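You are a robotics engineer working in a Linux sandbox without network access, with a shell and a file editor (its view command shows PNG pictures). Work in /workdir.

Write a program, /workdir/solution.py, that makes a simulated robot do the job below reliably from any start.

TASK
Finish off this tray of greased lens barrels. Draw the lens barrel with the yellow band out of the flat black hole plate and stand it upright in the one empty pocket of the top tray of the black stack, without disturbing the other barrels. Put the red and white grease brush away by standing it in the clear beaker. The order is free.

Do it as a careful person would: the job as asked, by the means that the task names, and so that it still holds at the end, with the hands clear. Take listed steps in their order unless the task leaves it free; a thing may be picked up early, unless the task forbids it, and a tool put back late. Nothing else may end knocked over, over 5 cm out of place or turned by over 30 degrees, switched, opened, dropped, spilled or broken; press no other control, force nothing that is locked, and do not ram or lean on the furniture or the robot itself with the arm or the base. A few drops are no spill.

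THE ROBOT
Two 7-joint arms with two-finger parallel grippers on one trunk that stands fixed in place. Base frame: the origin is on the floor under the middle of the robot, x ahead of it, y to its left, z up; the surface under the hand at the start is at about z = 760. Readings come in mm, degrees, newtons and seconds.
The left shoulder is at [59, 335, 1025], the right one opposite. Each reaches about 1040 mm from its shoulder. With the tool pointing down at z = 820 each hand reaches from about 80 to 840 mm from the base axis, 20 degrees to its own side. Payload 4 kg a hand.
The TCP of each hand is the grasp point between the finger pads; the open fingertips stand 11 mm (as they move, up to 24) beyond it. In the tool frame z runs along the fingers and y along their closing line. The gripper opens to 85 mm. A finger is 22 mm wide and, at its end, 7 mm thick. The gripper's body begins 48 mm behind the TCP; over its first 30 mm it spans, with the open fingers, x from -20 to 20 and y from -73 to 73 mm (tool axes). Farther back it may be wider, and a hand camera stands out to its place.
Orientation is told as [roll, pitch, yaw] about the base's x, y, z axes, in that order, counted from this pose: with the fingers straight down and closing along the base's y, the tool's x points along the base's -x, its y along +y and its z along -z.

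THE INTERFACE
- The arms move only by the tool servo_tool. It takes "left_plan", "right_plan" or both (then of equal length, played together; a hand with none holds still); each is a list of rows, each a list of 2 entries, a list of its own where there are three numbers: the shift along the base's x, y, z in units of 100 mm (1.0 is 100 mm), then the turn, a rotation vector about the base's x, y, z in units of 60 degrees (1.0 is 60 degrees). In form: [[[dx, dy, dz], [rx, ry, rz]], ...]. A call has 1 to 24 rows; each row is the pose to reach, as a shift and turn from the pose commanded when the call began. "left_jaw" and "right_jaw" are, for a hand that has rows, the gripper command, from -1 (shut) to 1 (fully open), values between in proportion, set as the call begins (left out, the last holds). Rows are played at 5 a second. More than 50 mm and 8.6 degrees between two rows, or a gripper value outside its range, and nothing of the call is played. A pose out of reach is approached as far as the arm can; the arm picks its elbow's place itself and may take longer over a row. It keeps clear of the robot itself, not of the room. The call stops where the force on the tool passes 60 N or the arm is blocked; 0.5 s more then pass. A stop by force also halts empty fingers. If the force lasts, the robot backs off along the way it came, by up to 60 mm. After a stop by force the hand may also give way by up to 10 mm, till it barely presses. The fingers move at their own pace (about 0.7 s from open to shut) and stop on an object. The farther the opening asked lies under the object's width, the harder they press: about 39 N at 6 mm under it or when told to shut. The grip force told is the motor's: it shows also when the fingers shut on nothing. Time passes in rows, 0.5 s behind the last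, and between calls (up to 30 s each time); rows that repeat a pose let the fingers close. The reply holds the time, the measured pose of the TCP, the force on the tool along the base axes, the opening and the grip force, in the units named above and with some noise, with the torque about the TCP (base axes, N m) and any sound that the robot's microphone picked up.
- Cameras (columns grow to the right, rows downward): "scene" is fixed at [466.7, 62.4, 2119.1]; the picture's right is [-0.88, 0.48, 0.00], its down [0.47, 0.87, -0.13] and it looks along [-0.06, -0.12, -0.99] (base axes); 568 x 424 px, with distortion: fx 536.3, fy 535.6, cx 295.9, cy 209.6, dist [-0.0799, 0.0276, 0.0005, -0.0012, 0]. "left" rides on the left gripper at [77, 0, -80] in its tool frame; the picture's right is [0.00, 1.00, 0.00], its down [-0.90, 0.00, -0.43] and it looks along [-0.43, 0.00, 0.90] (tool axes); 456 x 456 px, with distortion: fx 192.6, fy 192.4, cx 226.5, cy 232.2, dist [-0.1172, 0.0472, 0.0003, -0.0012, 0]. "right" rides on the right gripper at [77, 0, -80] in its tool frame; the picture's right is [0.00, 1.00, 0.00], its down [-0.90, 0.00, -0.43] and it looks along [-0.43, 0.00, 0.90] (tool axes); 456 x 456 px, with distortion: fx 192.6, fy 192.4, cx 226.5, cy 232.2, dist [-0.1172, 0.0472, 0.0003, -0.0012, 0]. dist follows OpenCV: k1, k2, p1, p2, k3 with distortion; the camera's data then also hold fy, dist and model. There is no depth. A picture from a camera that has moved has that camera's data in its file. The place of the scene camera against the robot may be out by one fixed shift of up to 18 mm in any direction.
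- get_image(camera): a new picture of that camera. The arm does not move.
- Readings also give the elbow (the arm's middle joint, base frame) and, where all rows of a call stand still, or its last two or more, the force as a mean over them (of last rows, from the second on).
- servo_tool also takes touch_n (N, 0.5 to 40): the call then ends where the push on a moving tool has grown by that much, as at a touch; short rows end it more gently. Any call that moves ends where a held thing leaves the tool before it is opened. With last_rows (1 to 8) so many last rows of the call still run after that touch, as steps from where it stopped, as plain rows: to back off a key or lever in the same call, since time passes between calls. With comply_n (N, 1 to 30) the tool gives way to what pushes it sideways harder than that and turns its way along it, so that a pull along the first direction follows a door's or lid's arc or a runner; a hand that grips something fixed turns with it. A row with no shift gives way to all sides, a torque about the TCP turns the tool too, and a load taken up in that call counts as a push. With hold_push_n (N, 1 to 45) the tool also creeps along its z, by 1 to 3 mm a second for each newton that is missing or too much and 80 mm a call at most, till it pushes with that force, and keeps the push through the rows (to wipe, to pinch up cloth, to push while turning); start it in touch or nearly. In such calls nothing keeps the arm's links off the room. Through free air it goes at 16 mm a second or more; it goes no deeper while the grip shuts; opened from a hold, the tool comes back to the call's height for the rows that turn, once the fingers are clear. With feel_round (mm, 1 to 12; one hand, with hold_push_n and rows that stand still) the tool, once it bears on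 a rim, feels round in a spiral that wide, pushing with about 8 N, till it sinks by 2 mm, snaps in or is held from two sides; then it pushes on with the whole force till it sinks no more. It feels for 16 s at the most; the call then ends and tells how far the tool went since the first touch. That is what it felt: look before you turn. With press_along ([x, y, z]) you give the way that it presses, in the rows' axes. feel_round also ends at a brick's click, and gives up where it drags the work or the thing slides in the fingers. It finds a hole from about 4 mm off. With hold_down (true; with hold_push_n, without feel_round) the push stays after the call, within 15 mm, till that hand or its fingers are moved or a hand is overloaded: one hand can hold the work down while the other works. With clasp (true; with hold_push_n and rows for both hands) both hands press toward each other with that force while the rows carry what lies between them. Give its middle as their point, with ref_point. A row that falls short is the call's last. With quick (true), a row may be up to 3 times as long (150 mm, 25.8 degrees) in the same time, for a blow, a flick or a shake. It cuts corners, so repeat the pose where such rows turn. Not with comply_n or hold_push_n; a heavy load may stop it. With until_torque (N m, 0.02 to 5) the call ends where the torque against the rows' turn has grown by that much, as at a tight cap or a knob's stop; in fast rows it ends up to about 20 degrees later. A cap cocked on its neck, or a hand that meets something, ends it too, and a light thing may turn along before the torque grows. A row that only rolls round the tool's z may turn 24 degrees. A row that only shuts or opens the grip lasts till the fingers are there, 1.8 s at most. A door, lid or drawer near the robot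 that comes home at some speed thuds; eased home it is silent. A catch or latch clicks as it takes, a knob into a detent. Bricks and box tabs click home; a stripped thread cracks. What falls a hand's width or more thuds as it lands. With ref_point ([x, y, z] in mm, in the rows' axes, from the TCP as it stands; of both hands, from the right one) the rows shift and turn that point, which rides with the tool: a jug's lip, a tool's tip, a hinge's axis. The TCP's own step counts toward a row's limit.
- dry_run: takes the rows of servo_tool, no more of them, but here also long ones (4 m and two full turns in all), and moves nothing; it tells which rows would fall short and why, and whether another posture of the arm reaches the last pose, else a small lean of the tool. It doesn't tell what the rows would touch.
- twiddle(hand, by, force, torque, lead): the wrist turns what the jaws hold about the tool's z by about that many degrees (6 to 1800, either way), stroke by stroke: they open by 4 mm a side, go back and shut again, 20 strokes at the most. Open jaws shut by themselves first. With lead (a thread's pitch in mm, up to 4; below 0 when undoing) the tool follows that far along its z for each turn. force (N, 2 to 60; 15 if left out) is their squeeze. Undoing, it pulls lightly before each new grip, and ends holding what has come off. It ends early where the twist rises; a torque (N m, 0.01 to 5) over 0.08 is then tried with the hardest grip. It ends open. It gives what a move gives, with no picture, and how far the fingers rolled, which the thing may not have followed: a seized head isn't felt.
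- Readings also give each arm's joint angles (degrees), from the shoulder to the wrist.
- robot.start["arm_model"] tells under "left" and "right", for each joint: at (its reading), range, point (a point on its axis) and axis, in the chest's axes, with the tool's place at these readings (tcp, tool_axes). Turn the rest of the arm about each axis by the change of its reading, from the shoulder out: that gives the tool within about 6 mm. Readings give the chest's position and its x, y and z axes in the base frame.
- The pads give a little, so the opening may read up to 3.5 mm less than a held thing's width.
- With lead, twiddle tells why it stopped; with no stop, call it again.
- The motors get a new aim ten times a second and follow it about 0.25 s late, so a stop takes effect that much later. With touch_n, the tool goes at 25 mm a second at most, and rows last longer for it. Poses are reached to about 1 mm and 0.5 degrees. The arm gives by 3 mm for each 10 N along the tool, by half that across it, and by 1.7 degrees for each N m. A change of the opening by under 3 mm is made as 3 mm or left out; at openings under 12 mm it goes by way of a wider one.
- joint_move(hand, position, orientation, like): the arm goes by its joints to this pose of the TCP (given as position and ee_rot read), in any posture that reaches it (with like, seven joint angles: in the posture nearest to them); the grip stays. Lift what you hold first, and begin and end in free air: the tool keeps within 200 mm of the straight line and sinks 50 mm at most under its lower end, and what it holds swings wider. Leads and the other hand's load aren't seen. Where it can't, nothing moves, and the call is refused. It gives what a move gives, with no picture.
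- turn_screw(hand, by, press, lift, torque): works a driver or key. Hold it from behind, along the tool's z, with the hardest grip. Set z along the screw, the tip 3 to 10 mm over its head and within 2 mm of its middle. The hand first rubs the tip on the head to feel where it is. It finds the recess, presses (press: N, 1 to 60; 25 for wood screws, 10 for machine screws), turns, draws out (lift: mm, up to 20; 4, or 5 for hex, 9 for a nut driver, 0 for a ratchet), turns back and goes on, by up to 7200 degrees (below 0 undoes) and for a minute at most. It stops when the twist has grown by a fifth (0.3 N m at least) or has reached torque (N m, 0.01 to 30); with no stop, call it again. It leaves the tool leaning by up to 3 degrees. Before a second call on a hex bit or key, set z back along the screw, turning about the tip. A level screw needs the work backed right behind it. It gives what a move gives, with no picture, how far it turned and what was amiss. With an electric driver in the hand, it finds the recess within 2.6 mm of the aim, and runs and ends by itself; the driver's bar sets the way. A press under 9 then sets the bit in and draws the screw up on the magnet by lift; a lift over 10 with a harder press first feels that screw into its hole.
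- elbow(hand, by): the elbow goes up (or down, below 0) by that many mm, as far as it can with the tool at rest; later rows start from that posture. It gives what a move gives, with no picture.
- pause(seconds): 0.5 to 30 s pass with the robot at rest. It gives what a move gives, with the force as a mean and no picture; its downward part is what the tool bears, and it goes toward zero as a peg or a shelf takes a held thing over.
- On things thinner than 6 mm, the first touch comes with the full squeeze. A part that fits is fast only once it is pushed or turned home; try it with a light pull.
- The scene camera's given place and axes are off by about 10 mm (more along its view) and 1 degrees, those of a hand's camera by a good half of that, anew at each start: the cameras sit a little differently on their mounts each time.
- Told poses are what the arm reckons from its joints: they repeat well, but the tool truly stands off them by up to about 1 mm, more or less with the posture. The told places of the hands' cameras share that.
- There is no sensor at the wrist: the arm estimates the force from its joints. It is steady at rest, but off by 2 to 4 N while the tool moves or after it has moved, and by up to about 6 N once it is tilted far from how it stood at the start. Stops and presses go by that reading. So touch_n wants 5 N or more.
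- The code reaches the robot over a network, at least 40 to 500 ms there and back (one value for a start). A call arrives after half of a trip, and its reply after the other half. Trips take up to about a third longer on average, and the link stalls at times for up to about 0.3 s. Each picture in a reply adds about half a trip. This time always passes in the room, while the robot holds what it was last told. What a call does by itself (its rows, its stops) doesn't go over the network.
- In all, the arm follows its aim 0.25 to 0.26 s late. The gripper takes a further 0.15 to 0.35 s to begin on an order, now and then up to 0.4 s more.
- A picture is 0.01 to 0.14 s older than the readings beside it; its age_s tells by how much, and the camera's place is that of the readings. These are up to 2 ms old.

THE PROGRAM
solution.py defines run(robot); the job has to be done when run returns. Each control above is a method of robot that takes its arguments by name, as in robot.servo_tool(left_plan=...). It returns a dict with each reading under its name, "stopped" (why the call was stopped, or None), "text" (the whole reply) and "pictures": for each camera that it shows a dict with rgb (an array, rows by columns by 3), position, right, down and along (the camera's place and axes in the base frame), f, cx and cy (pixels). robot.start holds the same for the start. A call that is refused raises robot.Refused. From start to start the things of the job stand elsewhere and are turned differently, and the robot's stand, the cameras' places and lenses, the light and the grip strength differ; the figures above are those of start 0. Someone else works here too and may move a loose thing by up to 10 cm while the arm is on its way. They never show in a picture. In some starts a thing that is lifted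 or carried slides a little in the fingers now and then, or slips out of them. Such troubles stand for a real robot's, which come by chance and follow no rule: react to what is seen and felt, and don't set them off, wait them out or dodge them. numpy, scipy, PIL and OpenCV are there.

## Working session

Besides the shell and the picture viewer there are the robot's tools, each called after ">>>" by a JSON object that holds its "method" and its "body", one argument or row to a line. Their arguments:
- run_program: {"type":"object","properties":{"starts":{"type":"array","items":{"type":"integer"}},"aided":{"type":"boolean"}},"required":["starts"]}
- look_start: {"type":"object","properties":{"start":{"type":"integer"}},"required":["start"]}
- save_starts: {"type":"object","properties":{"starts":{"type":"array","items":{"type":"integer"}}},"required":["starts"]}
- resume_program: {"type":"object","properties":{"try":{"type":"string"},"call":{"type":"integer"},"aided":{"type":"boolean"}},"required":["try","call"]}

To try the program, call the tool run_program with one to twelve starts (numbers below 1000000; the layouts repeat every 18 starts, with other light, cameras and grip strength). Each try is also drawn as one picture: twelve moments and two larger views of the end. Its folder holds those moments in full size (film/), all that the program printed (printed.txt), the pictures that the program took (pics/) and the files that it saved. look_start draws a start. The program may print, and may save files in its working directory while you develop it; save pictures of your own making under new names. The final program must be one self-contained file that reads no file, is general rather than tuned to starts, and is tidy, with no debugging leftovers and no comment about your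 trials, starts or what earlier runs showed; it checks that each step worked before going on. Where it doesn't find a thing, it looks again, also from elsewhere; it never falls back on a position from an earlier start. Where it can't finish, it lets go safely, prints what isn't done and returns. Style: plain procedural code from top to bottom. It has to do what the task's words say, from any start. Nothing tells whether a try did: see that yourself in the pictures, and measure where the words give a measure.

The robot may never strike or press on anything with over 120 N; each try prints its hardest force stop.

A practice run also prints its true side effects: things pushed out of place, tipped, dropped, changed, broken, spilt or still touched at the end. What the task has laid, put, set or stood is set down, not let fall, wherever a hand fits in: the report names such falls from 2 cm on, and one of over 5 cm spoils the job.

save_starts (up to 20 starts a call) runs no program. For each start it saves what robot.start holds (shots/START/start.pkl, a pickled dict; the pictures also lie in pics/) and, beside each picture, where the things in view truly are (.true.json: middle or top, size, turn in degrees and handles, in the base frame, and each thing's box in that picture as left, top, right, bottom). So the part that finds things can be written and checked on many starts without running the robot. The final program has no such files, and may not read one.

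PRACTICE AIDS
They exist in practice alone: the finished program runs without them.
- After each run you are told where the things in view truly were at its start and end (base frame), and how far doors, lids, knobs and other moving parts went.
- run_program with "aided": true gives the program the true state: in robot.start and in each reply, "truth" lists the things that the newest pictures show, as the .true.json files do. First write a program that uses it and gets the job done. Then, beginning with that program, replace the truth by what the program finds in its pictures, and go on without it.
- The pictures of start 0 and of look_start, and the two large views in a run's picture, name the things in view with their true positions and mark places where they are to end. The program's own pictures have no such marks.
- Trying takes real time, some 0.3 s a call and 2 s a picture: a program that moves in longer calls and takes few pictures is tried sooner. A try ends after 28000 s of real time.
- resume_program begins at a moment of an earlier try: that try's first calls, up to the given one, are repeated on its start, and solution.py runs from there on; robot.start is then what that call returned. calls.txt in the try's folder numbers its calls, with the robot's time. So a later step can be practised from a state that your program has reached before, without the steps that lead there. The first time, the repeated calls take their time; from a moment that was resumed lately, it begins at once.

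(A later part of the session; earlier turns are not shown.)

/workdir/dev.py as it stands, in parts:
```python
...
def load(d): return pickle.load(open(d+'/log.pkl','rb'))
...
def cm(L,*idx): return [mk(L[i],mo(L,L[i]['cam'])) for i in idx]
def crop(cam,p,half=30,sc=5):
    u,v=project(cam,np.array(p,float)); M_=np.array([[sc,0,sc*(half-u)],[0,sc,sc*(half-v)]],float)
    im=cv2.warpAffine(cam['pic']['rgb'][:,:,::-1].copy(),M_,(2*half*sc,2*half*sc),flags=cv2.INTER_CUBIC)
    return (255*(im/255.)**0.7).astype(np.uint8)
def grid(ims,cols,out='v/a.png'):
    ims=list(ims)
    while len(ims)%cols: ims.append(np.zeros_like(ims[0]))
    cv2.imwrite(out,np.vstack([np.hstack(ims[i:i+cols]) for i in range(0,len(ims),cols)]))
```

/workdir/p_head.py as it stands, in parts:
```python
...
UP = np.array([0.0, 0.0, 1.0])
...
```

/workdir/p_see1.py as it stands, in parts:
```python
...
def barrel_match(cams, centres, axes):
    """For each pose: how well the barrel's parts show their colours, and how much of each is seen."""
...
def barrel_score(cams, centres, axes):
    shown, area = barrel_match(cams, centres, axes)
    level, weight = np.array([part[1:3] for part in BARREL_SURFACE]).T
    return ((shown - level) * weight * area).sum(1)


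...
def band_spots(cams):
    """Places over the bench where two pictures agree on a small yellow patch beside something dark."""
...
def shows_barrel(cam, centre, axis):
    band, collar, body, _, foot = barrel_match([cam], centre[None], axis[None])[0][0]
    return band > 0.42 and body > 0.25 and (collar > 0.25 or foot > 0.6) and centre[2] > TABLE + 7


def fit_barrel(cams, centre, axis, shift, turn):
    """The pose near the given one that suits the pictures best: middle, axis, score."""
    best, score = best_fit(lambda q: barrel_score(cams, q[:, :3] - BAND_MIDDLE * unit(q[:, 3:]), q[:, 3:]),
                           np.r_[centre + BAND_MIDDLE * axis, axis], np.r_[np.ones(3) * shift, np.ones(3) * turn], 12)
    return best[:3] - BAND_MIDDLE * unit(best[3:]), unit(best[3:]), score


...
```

>>> {"method": "run_program", "body": {
  "starts": [0,1,5,12],
  "aided": true
}}

```text
start 0: the program ran to its end; ended at 125 s after 55 calls; force stops 0; side effects: none; picture: runs/016_start0/film.png
truly, at the start (base frame, mm): sample lens barrel middle [434.0, 44.0, 790.0], turned -90.0 degrees; front right pocket top [438.0, 167.0, 854.0], turned -77.0 degrees; grease brush middle [384.0, -211.0, 764.0], turned 65.0 degrees; beaker top [700.0, -170.0, 764.0], turned -90.0 degrees; lens barrel middle [428.0, 211.0, 872.0], turned -90.0 degrees; lens barrel middle [483.0, 178.0, 872.0], turned -90.0 degrees; lens barrel middle [473.0, 222.0, 872.0], turned -90.0 degrees; lens barrel middle [418.0, 255.0, 872.0], turned -90.0 degrees; lens barrel middle [463.0, 265.0, 872.0], turned -90.0 degrees; lens barrel middle [528.0, 188.0, 872.0], turned -90.0 degrees; lens barrel middle [518.0, 232.0, 872.0], turned -90.0 degrees; lens barrel middle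 [408.0, 299.0, 872.0], turned -90.0 degrees; lens barrel middle [508.0, 276.0, 872.0], turned -90.0 degrees; lens barrel middle [453.0, 309.0, 872.0], turned -90.0 degrees; top blister tray middle [512.0, 253.0, 862.0], turned -77.0 degrees; greased lens barrel middle [572.0, 198.0, 872.0], turned -137.0 degrees
truly, at the end (base frame, mm): sample lens barrel middle [434.0, 44.0, 790.0], turned -90.0 degrees; front right pocket top [438.0, 167.0, 854.0], turned -77.0 degrees; grease brush middle [723.0, -157.0, 855.0], turned 22.0 degrees; beaker top [700.0, -170.0, 764.0], turned -90.0 degrees; lens barrel middle [453.0, 309.0, 872.0], turned -90.0 degrees; lens barrel middle [498.0, 320.0, 872.0], turned -90.0 degrees; lens barrel middle [408.0, 299.0, 872.0], turned -90.0 degrees; greased lens barrel middle [542.0, 330.0, 872.0], turned -136.0 degrees; lens barrel middle [463.0, 265.0, 872.0], turned -90.0 degrees; lens barrel middle [508.0, 276.0, 872.0], turned -90.0 degrees; lens barrel middle [418.0, 255.0, 872.0], turned -90.0 degrees; greased lens barrel middle [587.0, 340.0, 872.0], turned 154.0 degrees; greased lens barrel middle [552.0, 286.0, 872.0], turned -128.0 degrees; top blister tray middle [512.0, 253.0, 862.0], turned -77.0 degrees; lens barrel middle [473.0, 222.0, 872.0], turned -90.0 degrees; greased lens barrel middle [597.0, 296.0, 872.0], turned -67.0 degrees
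74 brush [ 392. -198.  765.] 65 1 [1, 122, 1, 0] [ 0.  0. 20.]
t 124 pics 20 takes 0/1

start 1: the program ran to its end; ended at 110 s after 55 calls; force stops 0; side effects: none; picture: runs/016_start1/film.png
truly, at the start (base frame, mm): sample lens barrel middle [484.0, 44.0, 790.0], turned -90.0 degrees; front right pocket top [488.0, 167.0, 854.0], turned -77.0 degrees; grease brush middle [434.0, -211.0, 764.0], turned 65.0 degrees; beaker top [750.0, -170.0, 764.0], turned -90.0 degrees; lens barrel middle [478.0, 211.0, 872.0], turned -90.0 degrees; lens barrel middle [468.0, 255.0, 872.0], turned -90.0 degrees; lens barrel middle [533.0, 178.0, 872.0], turned -90.0 degrees; lens barrel middle [523.0, 222.0, 872.0], turned -90.0 degrees; lens barrel middle [513.0, 265.0, 872.0], turned -90.0 degrees; lens barrel middle [458.0, 299.0, 872.0], turned -90.0 degrees; lens barrel middle [578.0, 188.0, 872.0], turned -90.0 degrees; lens barrel middle [568.0, 232.0, 872.0], turned -90.0 degrees; lens barrel middle [503.0, 309.0, 872.0], turned -90.0 degrees; lens barrel middle [558.0, 276.0, 872.0], turned -90.0 degrees; top blister tray middle [562.0, 253.0, 862.0], turned -77.0 degrees; lens barrel middle [548.0, 320.0, 872.0], turned -90.0 degrees
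truly, at the end (base frame, mm): sample lens barrel middle [484.0, 44.0, 790.0], turned -90.0 degrees; front right pocket top [488.0, 167.0, 854.0], turned -77.0 degrees; grease brush middle [773.0, -157.0, 854.0], turned 24.0 degrees; beaker top [750.0, -170.0, 764.0], turned -90.0 degrees; lens barrel middle [458.0, 299.0, 872.0], turned -90.0 degrees; lens barrel middle [503.0, 309.0, 872.0], turned -90.0 degrees; lens barrel middle [548.0, 320.0, 872.0], turned -90.0 degrees; lens barrel middle [468.0, 255.0, 872.0], turned -90.0 degrees; lens barrel middle [513.0, 265.0, 872.0], turned -90.0 degrees; lens barrel middle [558.0, 276.0, 872.0], turned -90.0 degrees; greased lens barrel middle [602.0, 286.0, 872.0], turned -128.0 degrees; lens barrel middle [478.0, 211.0, 872.0], turned -90.0 degrees; lens barrel middle [523.0, 222.0, 872.0], turned -90.0 degrees; top blister tray middle [562.0, 253.0, 862.0], turned -77.0 degrees; lens barrel middle [568.0, 232.0, 872.0], turned -90.0 degrees; black mesh dust cover middle [461.0, -372.0, 793.0], its own corners [[397.0, -328.0, 762.0], [359.0, -434.0, 762.0], [556.0, -470.0, 765.0], [555.0, -279.0, 762.0]], 66% lying open
65 brush [ 439. -197.  766.] 65 0 [1, 122, 1, 0] [-0. -0. 19.]
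t 110 pics 20 takes 0/1

start 5: the program ran to its end; ended at 117 s after 55 calls; force stops 0; side effects: none; picture: runs/016_start5/film.png
truly, at the start (base frame, mm): sample lens barrel middle [584.0, 94.0, 790.0], turned -90.0 degrees; front right pocket top [588.0, 217.0, 854.0], turned -77.0 degrees; grease brush middle [534.0, -161.0, 764.0], turned 65.0 degrees; beaker top [850.0, -120.0, 764.0], turned -90.0 degrees; lens barrel middle [578.0, 261.0, 872.0], turned -90.0 degrees; lens barrel middle [568.0, 305.0, 872.0], turned -90.0 degrees; lens barrel middle [558.0, 349.0, 872.0], turned -90.0 degrees; lens barrel middle [623.0, 272.0, 872.0], turned -90.0 degrees; lens barrel middle [633.0, 228.0, 872.0], turned -90.0 degrees; lens barrel middle [613.0, 315.0, 872.0], turned -90.0 degrees; folded white wipe middle [507.0, -91.0, 765.0], its own corners [[511.0, -29.0, 761.0], [504.0, -29.0, 762.0], [500.0, -31.0, 763.0], [511.0, -33.0, 764.0]], 28% lying open; lens barrel middle [603.0, 359.0, 872.0], turned -90.0 degrees; black mesh dust cover middle [562.0, -321.0, 794.0], its own corners [[497.0, -278.0, 762.0], [458.0, -376.0, 763.0], [656.0, -420.0, 765.0], [654.0, -228.0, 762.0]], 65% lying open; lens barrel middle [668.0, 282.0, 872.0], turned -90.0 degrees; lens barrel middle [534.0, 128.0, 790.0], turned -150.0 degrees; lens barrel middle [678.0, 238.0, 872.0], turned -90.0 degrees
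truly, at the end (base frame, mm): sample lens barrel middle [584.0, 94.0, 790.0], turned -90.0 degrees; front right pocket top [588.0, 217.0, 854.0], turned -77.0 degrees; grease brush middle [873.0, -106.0, 855.0], turned 21.0 degrees; beaker top [850.0, -120.0, 764.0], turned -90.0 degrees; lens barrel middle [558.0, 349.0, 872.0], turned -90.0 degrees; lens barrel middle [568.0, 305.0, 872.0], turned -90.0 degrees; lens barrel middle [603.0, 359.0, 872.0], turned -90.0 degrees; lens barrel middle [613.0, 315.0, 872.0], turned -90.0 degrees; lens barrel middle [578.0, 261.0, 872.0], turned -90.0 degrees; lens barrel middle [648.0, 370.0, 872.0], turned -90.0 degrees; clear tray cover middle [569.0, -559.0, 858.0], turned -100.0 degrees; lens barrel middle [623.0, 272.0, 872.0], turned -90.0 degrees; clear tray cover middle [569.0, -559.0, 850.0], turned -100.0 degrees; lens barrel middle [658.0, 326.0, 872.0], turned -90.0 degrees; clear tray cover middle [569.0, -559.0, 841.0], turned -100.0 degrees; clear tray cover middle [569.0, -558.0, 833.0], turned -100.0 degrees
truly, parts that move: loupe case lid turns from 0 (shut) to 100 (open) degrees: -0 at the start, -0 to -0 on the way, -0 at the end
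70 brush [ 540. -148.  765.] 65 -0 [1, 122, 1, 0] [-1. -0. 20.]
t 117 pics 20 takes 0/1

start 12: the program ran to its end; ended at 125 s after 55 calls; force stops 0; side effects: none; picture: runs/016_start12/film.png
truly, at the start (base frame, mm): sample lens barrel middle [534.0, 44.0, 790.0], turned -90.0 degrees; front right pocket top [538.0, 167.0, 854.0], turned -77.0 degrees; grease brush middle [484.0, -211.0, 764.0], turned 65.0 degrees; beaker top [858.0, -118.0, 764.0], turned -77.0 degrees; lens barrel middle [528.0, 211.0, 872.0], turned -90.0 degrees; lens barrel middle [583.0, 178.0, 872.0], turned -90.0 degrees; lens barrel middle [518.0, 255.0, 872.0], turned -90.0 degrees; lens barrel middle [573.0, 222.0, 872.0], turned -90.0 degrees; folded white wipe middle [457.0, -141.0, 765.0], its own corners [[461.0, -79.0, 761.0], [454.0, -79.0, 762.0], [450.0, -81.0, 763.0], [461.0, -83.0, 764.0]], 28% lying open; lens barrel middle [563.0, 265.0, 872.0], turned -90.0 degrees; lens barrel middle [508.0, 299.0, 872.0], turned -90.0 degrees; lens barrel middle [628.0, 188.0, 872.0], turned -90.0 degrees; lens barrel middle [618.0, 232.0, 872.0], turned -90.0 degrees; lens barrel middle [553.0, 309.0, 872.0], turned -90.0 degrees; lens barrel middle [608.0, 276.0, 872.0], turned -90.0 degrees; top blister tray middle [612.0, 253.0, 862.0], turned -77.0 degrees
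truly, at the end (base frame, mm): sample lens barrel middle [534.0, 44.0, 790.0], turned -90.0 degrees; front right pocket top [538.0, 167.0, 854.0], turned -77.0 degrees; grease brush middle [882.0, -107.0, 855.0], turned 26.0 degrees; beaker top [858.0, -118.0, 764.0], turned -77.0 degrees; lens barrel middle [508.0, 299.0, 872.0], turned -90.0 degrees; lens barrel middle [553.0, 309.0, 872.0], turned -90.0 degrees; lens barrel middle [518.0, 255.0, 872.0], turned -90.0 degrees; lens barrel middle [598.0, 320.0, 872.0], turned -90.0 degrees; lens barrel middle [563.0, 265.0, 872.0], turned -90.0 degrees; lens barrel middle [608.0, 276.0, 872.0], turned -90.0 degrees; lens barrel middle [528.0, 211.0, 872.0], turned -90.0 degrees; greased lens barrel middle [642.0, 330.0, 872.0], turned -136.0 degrees; lens barrel middle [573.0, 222.0, 872.0], turned -90.0 degrees; black mesh dust cover middle [512.0, -371.0, 794.0], its own corners [[447.0, -328.0, 762.0], [408.0, -426.0, 763.0], [606.0, -470.0, 765.0], [604.0, -278.0, 762.0]], 65% lying open; top blister tray middle [612.0, 253.0, 862.0], turned -77.0 degrees; clear tray cover middle [519.0, -609.0, 858.0], turned -100.0 degrees
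75 brush [ 490. -195.  765.] 65 0 [1, 122, 1, 0] [-1. -1. 20.]
t 125 pics 20 takes 0/1
```

View /workdir/runs/016_start12/film.png

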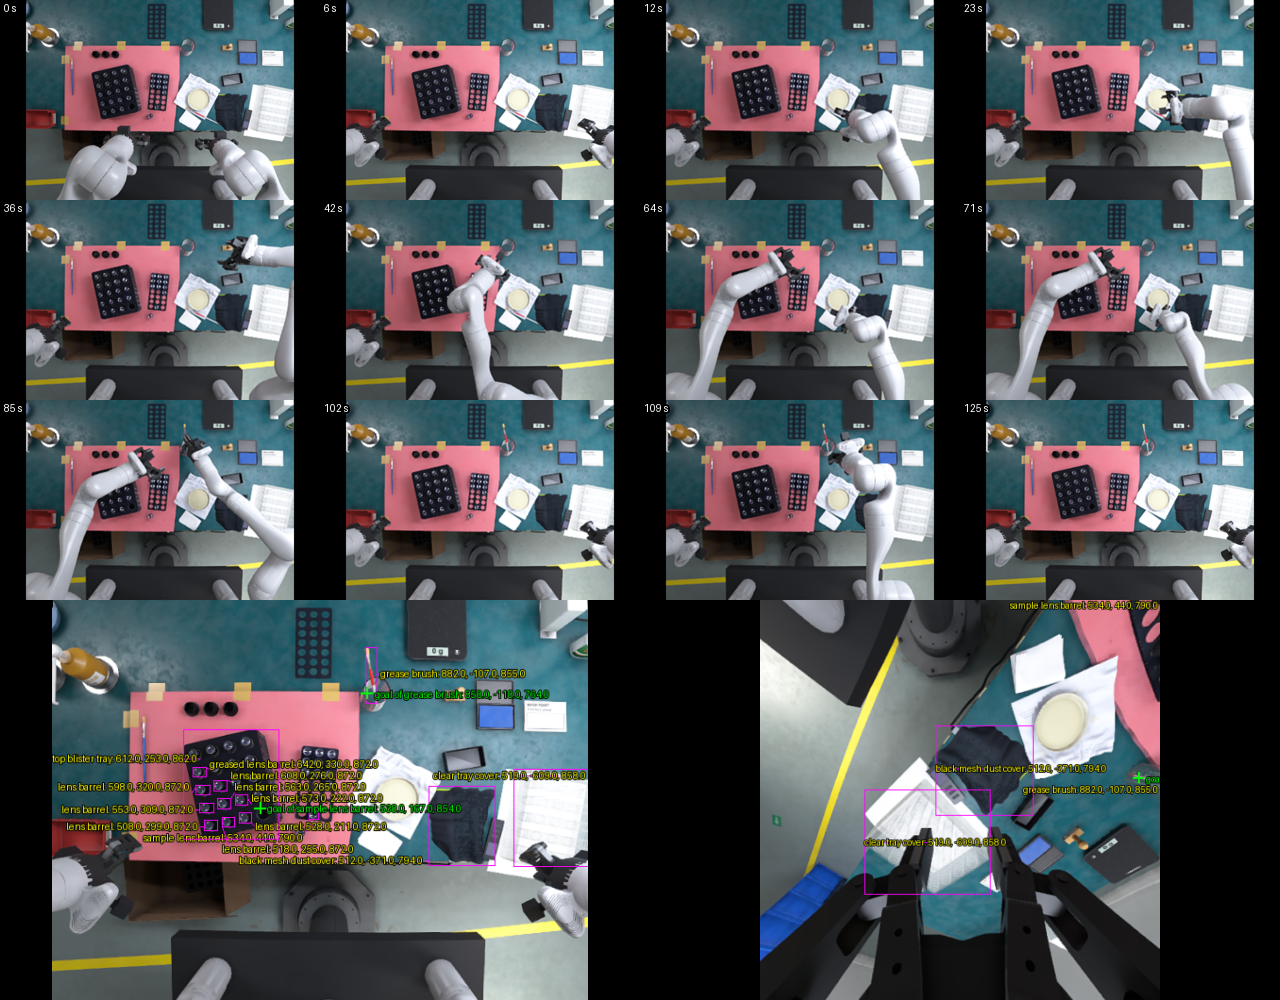

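```bash
cd /workdir; grep -n -A200 '> take_brush' runs/016_start12/log.txt | cut -c1-200 | head -60; grep -n 'measure_ring\|find_beaker\|find_brush' runs/016_start*/log.txt | cut -c1-210
```

```text
43:  59.6 > take_brush
44-  63.8    r 12 [ 489.4 -196.3  915.4] [  -0.1    0.4 -115. ] gap 20.0 0.1 F [-0.3 -2.3  0.5] [16 27 -2 97  0 56 48]  
45-  63.8    pic 13 right take_brush
46-  63.8  = fit_brush [[490.72, -195.75, 764.75], [0.43, 0.9, 0.0], 0.57]
47-  63.8  = shows_brush True
48-  66.1    r 4 [ 490.6 -196.3  824.4] [  -0.1    0.4 -115. ] gap 20.0 0.1 F [-1.3 -1.1  2.4] [ 16  35  -2 103   1  41  47]  
49-  66.1    pic 14 right take_brush
50-  66.1  = fit_brush [[491.23, -197.19, 764.75], [0.43, 0.9, 0.0], 0.64]
51-  66.1  = shows_brush True
52-  71.1    r 17 [ 492.  -196.6  784.7] [   0.1   -0.1 -116. ] gap 20.0 0.0 F [-0.9 -0.8  2.2] [ 16  40  -1 105   1  36  46] stopped in row 16 (right hand): the force on the tool changed by as much a
53-  72.5    r 2 [ 492.  -196.6  784.7] [   0.1   -0.1 -116. ] gap 20.0 0.0 F [-0.9 -0.8  1.8] [ 16  40  -1 105   1  36  46]  
54-  74.9    r 1 [ 492.  -196.7  784.9] [   0.1   -0.1 -116. ] gap 8.4 16.6 F [-0.2 -1.   1.2] [ 16  40  -1 105   1  36  46]  
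55-  74.9  = take_brush  [[-0.74, -0.52, 20.15], [1.0, -0.01, -0.01]] cpu 0.13
56-  74.9 > carry_brush
57-  79.3    r 16 [ 893.8 -104.   995.3] [   0.7   63.7 -154.2] gap 8.4 16.9 F [-0.9 -1.3  3.3] [ -4  54 -29  70 -34  -3  60]  
58-  79.3       T grease brush [906.0, -98.0, 971.0] 26.0 66
59-  79.3    pic 15 left carry_brush
60-  79.3    pic 16 right carry_brush
61-  79.3  = fit_brush [[912.45, -94.21, 982.54], [0.38, 0.19, 0.91], 0.5]
62-  79.3  = shows_brush True
63-  79.3  = measure_ring (854.0, 'light') [[862.06, -118.61, 854.0], 0.69] cpu 0.01
64-  79.3 > lower_brush
65-  82.8    r 6 [ 872.5 -109.4  899.4] [  -0.4   62.7 -155.2] gap 8.4 16.8 F [0.8 0.6 3.9] [-11  64 -43  77 -24 -16  63]  
66-  82.8       T grease brush [885.0, -104.0, 875.0] 25.0 65
67-  85.5    r 8 [ 872.7 -111.2  884.3] [  -0.4   62.6 -155.2] gap 8.4 16.0 F [-1.8 -1.7  4.4] [-11  66 -44  77 -22 -17  63] stopped in row 8 (right hand): the force on the tool changed by as much as 
68-  85.5       T grease brush [885.0, -106.0, 860.0] 25.0 65
69-  87.1    r 1 [ 872.9 -110.9  884.8] [  -0.4   62.6 -155.2] gap 40.4 0.0 F [-1.3 -1.5  4. ] [-11  66 -44  77 -22 -17  63]  
70-  87.1       T grease brush [882.0, -107.0, 855.0] 26.0 58
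71-  88.6    r 3 [ 808.6 -140.6  921.5] [  -0.4   62.7 -155.7] gap 40.4 0.0 F [2.2 1.2 3.4] [-19  59 -48  93 -20 -23  59]  
72-  88.6  = lower_brush  True cpu 0.01
73-  88.6  = carry_brush  [862.06, -118.61, 884.0] cpu 0.14
74-  88.6 > let_go
75-  88.6  = let_go  None cpu 0.00
76-  90.1    l 2 [ 746.8   37.6 1040.3] [  0.3  49.7 126. ] gap 85.2 0.0 F [2.1 0.6 2.9] [  6  39  -8  72 -46  40  72]  
77-  94.7   J l [ 449.6  399.9 1099.9] [-0.2  0.1 49.9] [-14  12  -4  84   1  85 140] 
78-  96.6    r 4 [ 808.5 -140.4 1040.8] [  -0.4   62.7 -155.7] gap 40.4 0.1 F [-0.9 -0.9  2.1] [-14  42 -38  88 -34  -7  59]  
79- 102.3   J r [ 450.5 -400.3 1100.1] [  0.1   0.3 -49.9] [-16  12  -8  83   1  85 139] 
80- 105.5    r 11 [ 804.  -242.3 1035.3] [  -0.4   37.9 -115.1] gap 40.4 0.0 F [-1.  -1.8  0.6] [ -8  59  -5  25 -32  84  71]  
81- 105.5    pic 17 right stand_brush
82- 108.8    r 8 [ 767.8 -143.8 1040.4] [   0.4   25.8 -165. ] gap 40.4 0.1 F [ 1.  -0.7  1.3] [ 24  43  22  51 -18  62   9]  
83- 108.8    pic 18 right stand_brush
84- 112.1    r 8 [ 749.9  -40.9 1034.9] [  0.1  38.1 145.1] gap 40.4 0.1 F [ 0.  -1.2  2.5] [ 47  59  48  30  -7  80 -60]  
85- 112.1    pic 19 right stand_brush
86- 112.1  = find_brush  [[888.39, -102.02, 866.12], [0.48, 0.23, 0.85]] cpu 0.76
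87- 112.1  = find_rings (854.0, 'light') [[856.61, -115.85, 854.0]] cpu 0.22
88- 112.1  = measure_ring (854.0, 'light') [[857.07, -116.03, 854.0], 0.71] cpu 0.04
89- 112.1  = find_beaker  [857.07, -116.03, 854.0] cpu 0.26
90- 112.1  = stand_brush  None cpu 4.92
91- 124.8   J r [ 450.  -400.3 1100.2] [  0.    0.  -50.3] [-12  12  -2  84   0  85 140] 
runs/016_start0/log.txt:28:  29.7  = find_brush  [[391.66, -197.87, 765.25], [0.43, 0.9, 0.01]] cpu 2.14
runs/016_start0/log.txt:36:  43.0  = measure_ring (854.0, 'light') [[700.15, -170.57, 854.0], 0.74] cpu 0.03
runs/016_start0/log.txt:37:  43.0  = find_beaker  [700.15, -170.57, 854.0] cpu 0.28
runs/016_start0/log.txt:42:  59.7  = measure_ring (854.0, 'light') [[700.25, -170.11, 854.0], 0.85] cpu 0.01
runs/016_start0/log.txt:64:  78.8  = measure_ring (854.0, 'light') [[700.45, -170.03, 854.0], 0.78] cpu 0.01
runs/016_start0/log.txt:87: 112.0  = find_brush  [[730.12, -155.12, 868.39], [0.49, 0.2, 0.85]] cpu 0.77
runs/016_start0/log.txt:89: 112.0  = measure_ring (854.0, 'light') [[700.36, -170.62, 854.0], 0.65] cpu 0.04
runs/016_start0/log.txt:90: 112.0  = find_beaker  [700.36, -170.62, 854.0] cpu 0.26
runs/016_start1/log.txt:28:  26.1  = find_brush  [[439.28, -196.74, 765.71], [0.43, 0.9, 0.0]] cpu 2.15
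runs/016_start1/log.txt:36:  37.4  = measure_ring (854.0, 'light') [[747.8, -168.48, 854.0], 0.77] cpu 0.04
runs/016_start1/log.txt:37:  37.4  = find_beaker  [747.8, -168.48, 854.0] cpu 0.28
runs/016_start1/log.txt:42:  52.8  = measure_ring (854.0, 'light') [[753.8, -170.83, 854.0], 0.45] cpu 0.01
runs/016_start1/log.txt:61:  69.3  = measure_ring (854.0, 'light') [[756.36, -172.2, 854.0], 0.56] cpu 0.01
runs/016_start1/log.txt:86:  98.4  = find_brush  [[778.2, -152.85, 867.2], [0.48, 0.21, 0.85]] cpu 0.76
runs/016_start1/log.txt:88:  98.4  = measure_ring (854.0, 'light') [[747.87, -168.33, 854.0], 0.67] cpu 0.04
runs/016_start1/log.txt:89:  98.4  = find_beaker  [747.87, -168.33, 854.0] cpu 0.26
runs/016_start12/log.txt:28:  29.6  = find_brush  [[490.37, -195.2, 764.75], [0.43, 0.91, 0.0]] cpu 2.03
runs/016_start12/log.txt:36:  42.4  = measure_ring (854.0, 'light') [[857.2, -116.27, 854.0], 0.77] cpu 0.03
runs/016_start12/log.txt:37:  42.4  = find_beaker  [857.2, -116.27, 854.0] cpu 0.27
runs/016_start12/log.txt:42:  59.6  = measure_ring (854.0, 'light') [[862.31, -118.71, 854.0], 0.68] cpu 0.01
runs/016_start12/log.txt:63:  79.3  = measure_ring (854.0, 'light') [[862.06, -118.61, 854.0], 0.69] cpu 0.01
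runs/016_start12/log.txt:86: 112.1  = find_brush  [[888.39, -102.02, 866.12], [0.48, 0.23, 0.85]] cpu 0.76
runs/016_start12/log.txt:88: 112.1  = measure_ring (854.0, 'light') [[857.07, -116.03, 854.0], 0.71] cpu 0.04
runs/016_start12/log.txt:89: 112.1  = find_beaker  [857.07, -116.03, 854.0] cpu 0.26
runs/016_start5/log.txt:28:  27.1  = find_brush  [[540.34, -147.63, 765.45], [0.43, 0.9, -0.0]] cpu 2.09
runs/016_start5/log.txt:36:  39.0  = measure_ring (854.0, 'light') [[848.86, -121.23, 854.0], 0.8] cpu 0.03
runs/016_start5/log.txt:37:  39.0  = find_beaker  [848.86, -121.23, 854.0] cpu 0.27
runs/016_start5/log.txt:42:  55.5  = measure_ring (854.0, 'light') [[842.86, -120.77, 854.0], 0.48] cpu 0.01
runs/016_start5/log.txt:63:  73.7  = measure_ring (854.0, 'light') [[840.52, -121.05, 854.0], 0.72] cpu 0.01
runs/016_start5/log.txt:86: 104.3  = find_brush  [[878.97, -105.08, 868.0], [0.49, 0.2, 0.85]] cpu 0.76
runs/016_start5/log.txt:88: 104.3  = measure_ring (854.0, 'light') [[848.95, -121.12, 854.0], 0.69] cpu 0.04
runs/016_start5/log.txt:89: 104.3  = find_beaker  [848.95, -121.12, 854.0] cpu 0.25
```

```bash
cd /workdir; ls runs | grep 015; for s in 12 4 10 17 2; do echo == $s; cat runs/015_start$s/printed.txt | cut -c1-170; done
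```

```text
015_start1
015_start10
015_start12
015_start17
015_start2
015_start4
== 12
37 ['seat_barrel'] left short
48 true [534.  44. 790.] 0 err [-1.  1. -0.] tilt 6 ([45.0, 0.0], None, 0, [538.0, 167.0, 872.0], 60, 40.0, 940)
66 drop at [537. 126. 939.] -> [502.  42. 792.] -112.0 12
66 ['carry_barrel'] emulated: the held thing left the tool
82 ['seat_barrel'] left short
92 true [502.  42. 792.] 12 err [-5.  2. -1.] tilt 19 ([75.0, 0.0], None, 0, [538.0, 167.0, 872.0], 75, 40.0, 940)
114 ['seat_barrel'] left short
124 true [502.  42. 792.] 12 err [-4.  3. -4.] tilt 20 ([75.0, 0.0], None, 0, [538.0, 167.0, 872.0], 75, 40.0, 940)
147 ['seat_barrel'] left short
157 true [502.  42. 792.] 12 err [-4.  3. -3.] tilt 21 ([75.0, 0.0], None, 0, [538.0, 167.0, 872.0], 75, 40.0, 940)
180 ['seat_barrel'] left short
191 true [502.  42. 792.] 12 err [-4.  3. -2.] tilt 21 ([75.0, 0.0], None, 0, [538.0, 167.0, 872.0], 75, 40.0, 940)
214 ['seat_barrel'] left short
224 true [502.  42. 792.] 12 err [-3.  3. -3.] tilt 21 ([75.0, 0.0], None, 0, [537.0, 167.0, 872.0], 75, 40.0, 940)
246 ['seat_barrel'] left short
256 true [502.  42. 792.] 12 err [-4.  3. -3.] tilt 20 ([75.0, 0.0], None, 0, [537.0, 167.0, 872.0], 75, 40.0, 940)
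277 ['lower_barrel'] stopped in row 1 (left hand): it sank and bears again, or is held from two sides
277 feel [536.8, 164.5, 908.6]
295 feel [543.7, 164.1, 900.0]
311 true [544. 170. 872.] 0 err [-0.  0.  0.] tilt 11 ([30.0, 0.0], None, 0, [537.0, 167.0, 872.0], 45, 40.0, 940)
333 true [544. 170. 872.] 0 err [-0.  1. -0.] tilt 12 ([60.0, 0.0], None, 0, [537.0, 167.0, 872.0], 60, 40.0, 940)
359 ['lower_barrel'] stopped in row 1 (left hand): it sank and bears again, or is held from two sides
359 feel [541.5, 165.7, 911.3]
364 ['lower_barrel'] stopped in row 1 (left hand): it sank and bears again, or is held from two sides
364 feel [543.2, 167.7, 898.6]
t 387 pics 86 takes 9/0
== 4
32 ['seat_barrel'] left short
41 true [534.  44. 790.] 0 err [-0.  1. -1.] tilt 6 ([45.0, 0.0], None, 0, [539.0, 166.0, 872.0], 45, 40.0, 940)
59 drop at [539. 166. 940.] -> [553. 121. 790.] -105.0 0
59 ['carry_barrel'] emulated: the held thing left the tool
72 ['seat_barrel'] left short
80 true [553. 121. 790.] 0 err [2. 3. 7.] tilt 178 ([285.0, 15.0], 180, 15, [443.0, 124.0, 790.0], 105, 40.0, 940)
118 ['seat_barrel'] left short
118 true [553. 121. 790.] 0 err [1. 3. 9.] tilt 176 ([105.0, -15.0], 180, -15, [794.0, 124.0, 790.0], 45, 40.0, 869)
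154 ['seat_barrel'] left short
156 ['seat_barrel'] left short
159 ['seat_barrel'] left short
161 ['seat_barrel'] left short
163 ['seat_barrel'] left short
165 ['seat_barrel'] left short
166 ['seat_barrel'] left short
170 ['seat_barrel'] left short
172 ['seat_barrel'] left short
174 ['seat_barrel'] left short
186 true [791. 121. 790.] 0 err [-11.  -6. -13.] tilt 116 ([213.0, 15.0], 90, 41, [796.0, 51.0, 784.0], 90, 40.0, 844)
253 ['seat_barrel'] left short
Not done: the barrel with the yellow band is not in the tray; it was not found.
t 267 pics 71 takes 4/0
== 10
35 true [484.  44. 790.] 0 err [-1.  1. -0.] tilt 6 ([45.0, 0.0], None, 0, [488.0, 167.0, 872.0], 60, 40.0, 940)
48 drop at [486. 126. 940.] -> [476. 116. 784.] 91.0 90
48 ['carry_barrel'] emulated: the held thing left the tool
68 true [476. 116. 784.] 90 err [-0.  1.  2.] tilt 90 ([75.0, -15.0], 90, -15, [748.0, 117.0, 784.0], 60, 56.0, 845)
86 ['seat_barrel'] left short
87 ['seat_barrel'] left short
88 ['seat_barrel'] left short
100 true [748. 118. 784.] 90 err [  4.   4. -10.] tilt 90 ([45.0, -15.0], 90, -15, [736.0, 42.0, 784.0], 45, 56.0, 843)
167 ['seat_barrel'] left short
Not done: the barrel with the yellow band is not in the tray; it was not found.
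t 180 pics 55 takes 3/0
== 17
38 true [484.  94. 790.] 0 err [-0.  1. -0.] tilt 11 ([45.0, 0.0], None, 0, [489.0, 216.0, 872.0], 45, 40.0, 940)
55 drop at [489. 216. 940.] -> [456. 161. 784.] -134.0 90
55 ['carry_barrel'] emulated: the held thing left the tool
77 true [456. 161. 784.] 90 err [-0.  0.  0.] tilt 90 None
Not done: the barrel with the yellow band is not in the tray; the hand has no room to take it.
t 80 pics 22 takes 1/0
== 2
51 ['seat_barrel'] left short
51 true [484. -56. 790.] 0 err [-1.  0. -1.] tilt 5 ([45.0, 0.0], None, 0, [488.0, 66.0, 872.0], 45, 40.0, 940)
68 drop at [486.  26. 940.] -> [477.   8. 786.] 162.0 98
68 ['carry_barrel'] emulated: the held thing left the tool
82 ['seat_barrel'] left short
91 true [477.   8. 786.] 98 err [ 1.  3. -1.] tilt 78 ([112.0, -15.0], 90, -15, [398.0, -69.0, 784.0], 135, 56.0, 843)
132 true [404. -74. 784.] 90 err [-0.  0. -0.] tilt 90 ([274.0, 5.0], 90, 5, [388.0, 22.0, 784.0], 105, 40.0, 840)
167 true [389. -47. 784.] 90 err [ 0.  0. -2.] tilt 90 ([100.0, 65.0], None, -25, [488.0, 66.0, 872.0], 105, 40.0, 940)
t 205 pics 51 takes 4/0
```

```bash
cd /workdir; grep -n 'take_barrel\|fit_barrel\|shows_barrel\|find_barrel' runs/015_start12/log.txt | cut -c1-170 | tail -32
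```

```text
149: 162.3  = take_barrel  False cpu 0.03
160: 176.7  = find_barrel  [[498.21, 44.57, 789.62], [-0.34, 0.09, 0.93]] cpu 0.28
175: 190.6 > take_barrel
177: 195.9    pic 49 left take_barrel
178: 195.9  = fit_barrel [[498.66, 44.22, 789.62], [0.0, 0.0, 1.0], 0.4]
179: 195.9  = shows_barrel False
180: 195.9  = take_barrel  False cpu 0.03
191: 209.8  = find_barrel  [[498.56, 44.62, 789.16], [-0.34, 0.08, 0.94]] cpu 0.29
206: 223.9 > take_barrel
208: 229.1    pic 58 left take_barrel
209: 229.1  = fit_barrel [[498.77, 44.04, 789.16], [0.0, 0.0, 1.0], 0.38]
210: 229.1  = shows_barrel False
211: 229.1  = take_barrel  False cpu 0.04
222: 242.8  = find_barrel  [[498.11, 44.63, 789.15], [-0.32, 0.08, 0.94]] cpu 0.29
237: 255.8 > take_barrel
239: 261.1    pic 67 left take_barrel
240: 261.1  = fit_barrel [[498.45, 44.16, 789.15], [0.0, 0.0, 1.0], 0.35]
241: 261.1  = shows_barrel True
245: 266.9  = take_barrel  True cpu 0.04
279: 310.8  = find_barrel  [[543.66, 170.31, 872.17], [-0.09, 0.17, 0.98]] cpu 0.31
282: 310.8 > take_barrel
284: 317.2    pic 74 left take_barrel
285: 317.2  = fit_barrel [[543.9, 170.05, 872.17], [0.0, 0.0, 1.0], 1.03]
286: 317.2  = shows_barrel True
288: 321.2  = take_barrel  False cpu 0.04
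299: 333.2  = find_barrel  [[543.68, 170.5, 871.75], [-0.09, 0.19, 0.98]] cpu 0.32
302: 333.2 > take_barrel
304: 339.1    pic 79 left take_barrel
305: 339.1  = fit_barrel [[544.38, 170.49, 871.75], [0.0, 0.0, 1.0], 1.02]
306: 339.1  = shows_barrel True
309: 344.7  = take_barrel  True cpu 0.04
341: 378.9  = find_barrel  [[542.35, 167.89, 871.4], [-0.1, 0.19, 0.98]] cpu 0.30
```

```bash
cd /workdir; cat > t_x.py <<'E'
from dev import *
L=load('runs/015_start12')
ims=[]
p=np.array([502,42,795.])
for i in [41,42,43,44,49,58]:
    c=cm(L,i)[0]; ims.append(crop(c,p,30 if i<49 else 45,6 if i<49 else 4))
L=load('runs/015_start4')
print([(i,e['tag'],round(e['state']['time_s'])) for i,e in enumerate(L)])
p=np.array([553,121,795.])
for i in [14,15,16,17,18,19]:
    c=cm(L,i)[0]; ims.append(crop(c,p,30,6))
grid(ims,4)
E
python3 t_x.py; grep -n 'pic \|find_barrel' runs/015_start4/log.txt | cut -c1-120 | sed -n '12,50p' | tr '\n' ';' | sed 's/  */ /g'
```

```text
[(0, 'calibrate', 11), (1, 'calibrate', 13), (2, 'calibrate', 16), (3, 'calibrate', 18), (4, 'calibrate', 20), (5, 'calibrate', 23), (6, 'calibrate', 26), (7, 'calibrate', 28), (8, 'seat_barrel', 32), (9, 'seat_barrel', 35), (10, 'seat_barrel', 39), (11, 'seat_barrel', 41), (12, 'take_barrel', 45), (13, 'carry_barrel', 50), (14, 'seat_barrel', 61), (15, 'seat_barrel', 64), (16, 'seat_barrel', 66), (17, 'seat_barrel', 69), (18, 'seat_barrel', 72), (19, 'seat_barrel', 74), (20, 'seat_barrel', 77), (21, 'seat_barrel', 80), (22, 'take_barrel', 93), (23, 'seat_barrel', 100), (24, 'seat_barrel', 103), (25, 'seat_barrel', 105), (26, 'seat_barrel', 108), (27, 'seat_barrel', 110), (28, 'seat_barrel', 112), (29, 'seat_barrel', 115), (30, 'seat_barrel', 118), (31, 'take_barrel', 138), (32, 'seat_barrel', 154), (33, 'seat_barrel', 156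), (34, 'seat_barrel', 159), (35, 'seat_barrel', 161), (36, 'seat_barrel', 163), (37, 'seat_barrel', 165), (38, 'seat_barrel', 166), (39, 'seat_barrel', 170), (40, 'seat_barrel', 172), (41, 'seat_barrel', 174), (42, 'seat_barrel', 178), (43, 'seat_barrel', 180), (44, 'seat_barrel', 183), (45, 'seat_barrel', 186), (46, 'take_barrel', 193), (47, 'seat_barrel', 197), (48, 'seat_barrel', 199), (49, 'seat_barrel', 202), (50, 'seat_barrel', 203), (51, 'seat_barrel', 206), (52, 'seat_barrel', 209), (53, 'seat_barrel', 212), (54, 'seat_barrel', 214), (55, 'seat_barrel', 217), (56, 'seat_barrel', 221), (57, 'seat_barrel', 224), (58, 'seat_barrel', 227), (59, 'seat_barrel', 230), (60, 'seat_barrel', 233), (61, 'seat_barrel', 236), (62, 'seat_barrel', 238), (63, 'seat_barrel', 241), (64, 'seat_barrel', 244), (65, 'seat_barrel', 246), (66, 'seat_barrel', 250), (67, 'seat_barrel', 253), (68, 'seat_barrel', 256), (69, 'seat_barrel', 259), (70, 'seat_barrel', 262)]
33: 38.9 pic 10 left seat_barrel;35: 41.4 pic 11 left seat_barrel;44: 45.4 pic 12 left take_barrel;51: 50.3 pic 13 left carry_barrel;60: 61.3 pic 14 left seat_barrel;62: 63.7 pic 15 left seat_barrel;64: 66.5 pic 16 left seat_barrel;66: 69.4 pic 17 left seat_barrel;67: 69.4 = find_barrel [[554.9, 124.22, 796.99], [-0.04, -0.01, -1.0]] cpu 0.28;69: 71.5 pic 18 left seat_barrel;71: 74.4 pic 19 left seat_barrel;73: 77.2 pic 20 left seat_barrel;75: 79.6 pic 21 left seat_barrel;100: 93.2 pic 22 left take_barrel;108: 99.7 pic 23 left seat_barrel;110: 102.6 pic 24 left seat_barrel;112: 105.4 pic 25 left seat_barrel;114: 107.8 pic 26 left seat_barrel;115: 107.8 = find_barrel [[553.54, 123.53, 798.82], [0.05, -0.04, -1.0]] cpu 0.30;117: 110.1 pic 27 left seat_barrel;119: 112.5 pic 28 left seat_barrel;121: 115.3 pic 29 left seat_barrel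;123: 118.0 pic 30 left seat_barrel;200: 137.8 pic 31 left take_barrel;220: 154.2 pic 32 left seat_barrel;222: 156.3 pic 33 left seat_barrel;224: 158.8 pic 34 left seat_barrel;225: 158.8 = find_barrel [[779.6, 115.35, 776.74], [0.75, 0.49, -0.44]] cpu 0.23;227: 160.8 pic 35 left seat_barrel;229: 162.9 pic 36 left seat_barrel;231: 164.7 pic 37 left seat_barrel;233: 166.3 pic 38 left seat_barrel;238: 170.0 pic 39 left seat_barrel;240: 172.0 pic 40 left seat_barrel;242: 173.5 pic 41 left seat_barrel;247: 177.8 pic 42 left seat_barrel;249: 180.2 pic 43 left seat_barrel;251: 183.0 pic 44 left seat_barrel;253: 186.2 pic 45 left seat_barrel;
```

View /workdir/v/a.png

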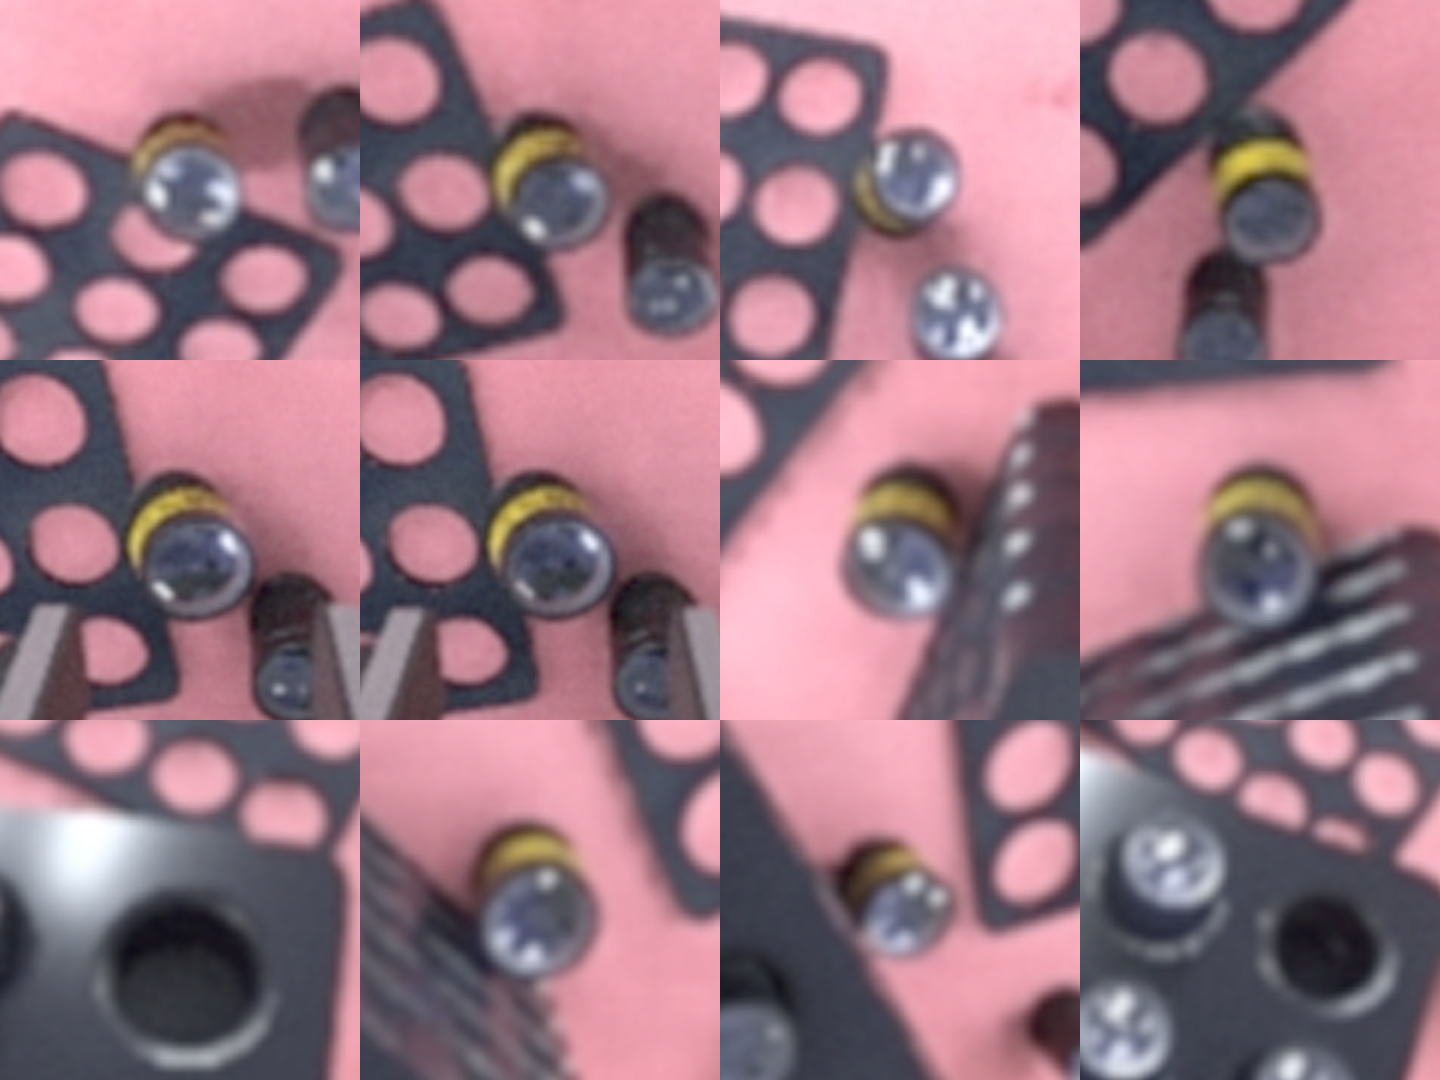

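```bash
cd /workdir; cat > t_x.py <<'E'
from dev import *
np.set_printoptions(precision=2)
L=load('runs/015_start4')
cams=cm(L,14,15,16,17)
p=np.array([553,121,790.])
for c,a in [(p,UP),(np.array([554.9,124.2,797]),-UP)]:
    print(c,a,barrel_score(cams,c[None],a[None]))
    for cam in cams: print(barrel_match([cam],c[None],a[None]),shows_barrel(cam,c,a))
print(band_spots(cams))
print(fit_barrel(cams,p,UP,3,0.2), fit_barrel(cams,p,-UP,3,0.2))
ims=[]
for cam in cams:
    ims.append(crop(cam,p,30,4))
for k in ['yellow','glass','dark']:
  for cam in cams:
    c=dict(cam,pic={'rgb':np.dstack([cam[k]*255]*3).astype(np.uint8)}); ims.append(crop(c,p,30,4))
grid(ims,4)
E
python3 t_x.py
```

```text
[553. 121. 790.] [0. 0. 1.] [0.43]
(array([[0.68, 0.29, 0.44, 0.98, 0.  ]]), array([[0.36, 0.17, 0.56, 1.01, 0.  ]])) True
(array([[0.69, 0.01, 0.09, 0.84, 0.  ]]), array([[0.28, 0.14, 0.44, 1.06, 0.  ]])) False
(array([[0.  , 0.9 , 1.  , 0.77, 0.  ]]), array([[0.31, 0.15, 0.49, 1.05, 0.  ]])) False
(array([[0.57, 0.2 , 0.23, 0.9 , 0.  ]]), array([[0.28, 0.13, 0.43, 1.06, 0.  ]])) False
[554.9 124.2 797. ] [-0. -0. -1.] [0.26]
(array([[0.65, 0.69, 0.27, 0.  , 0.98]]), array([[0.37, 0.18, 0.57, 0.  , 0.56]])) True
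(array([[0.76, 0.12, 0.25, 0.  , 0.91]]), array([[0.3 , 0.14, 0.47, 0.  , 0.59]])) False
(array([[0.  , 1.  , 0.93, 0.  , 0.88]]), array([[0.31, 0.15, 0.48, 0.  , 0.59]])) False
(array([[0.41, 0.1 , 0.36, 0.  , 0.97]]), array([[0.28, 0.14, 0.45, 0.  , 0.59]])) False
[array([554.07, 120.74, 775.22])]
(array([553.79, 122.34, 790.56]), array([-0.01, -0.  ,  1.  ]), np.float64(0.4708113452853888)) (array([553.99, 123.4 , 800.2 ]), array([-0.02, -0.04, -1.  ]), np.float64(0.29490740384259506))
```

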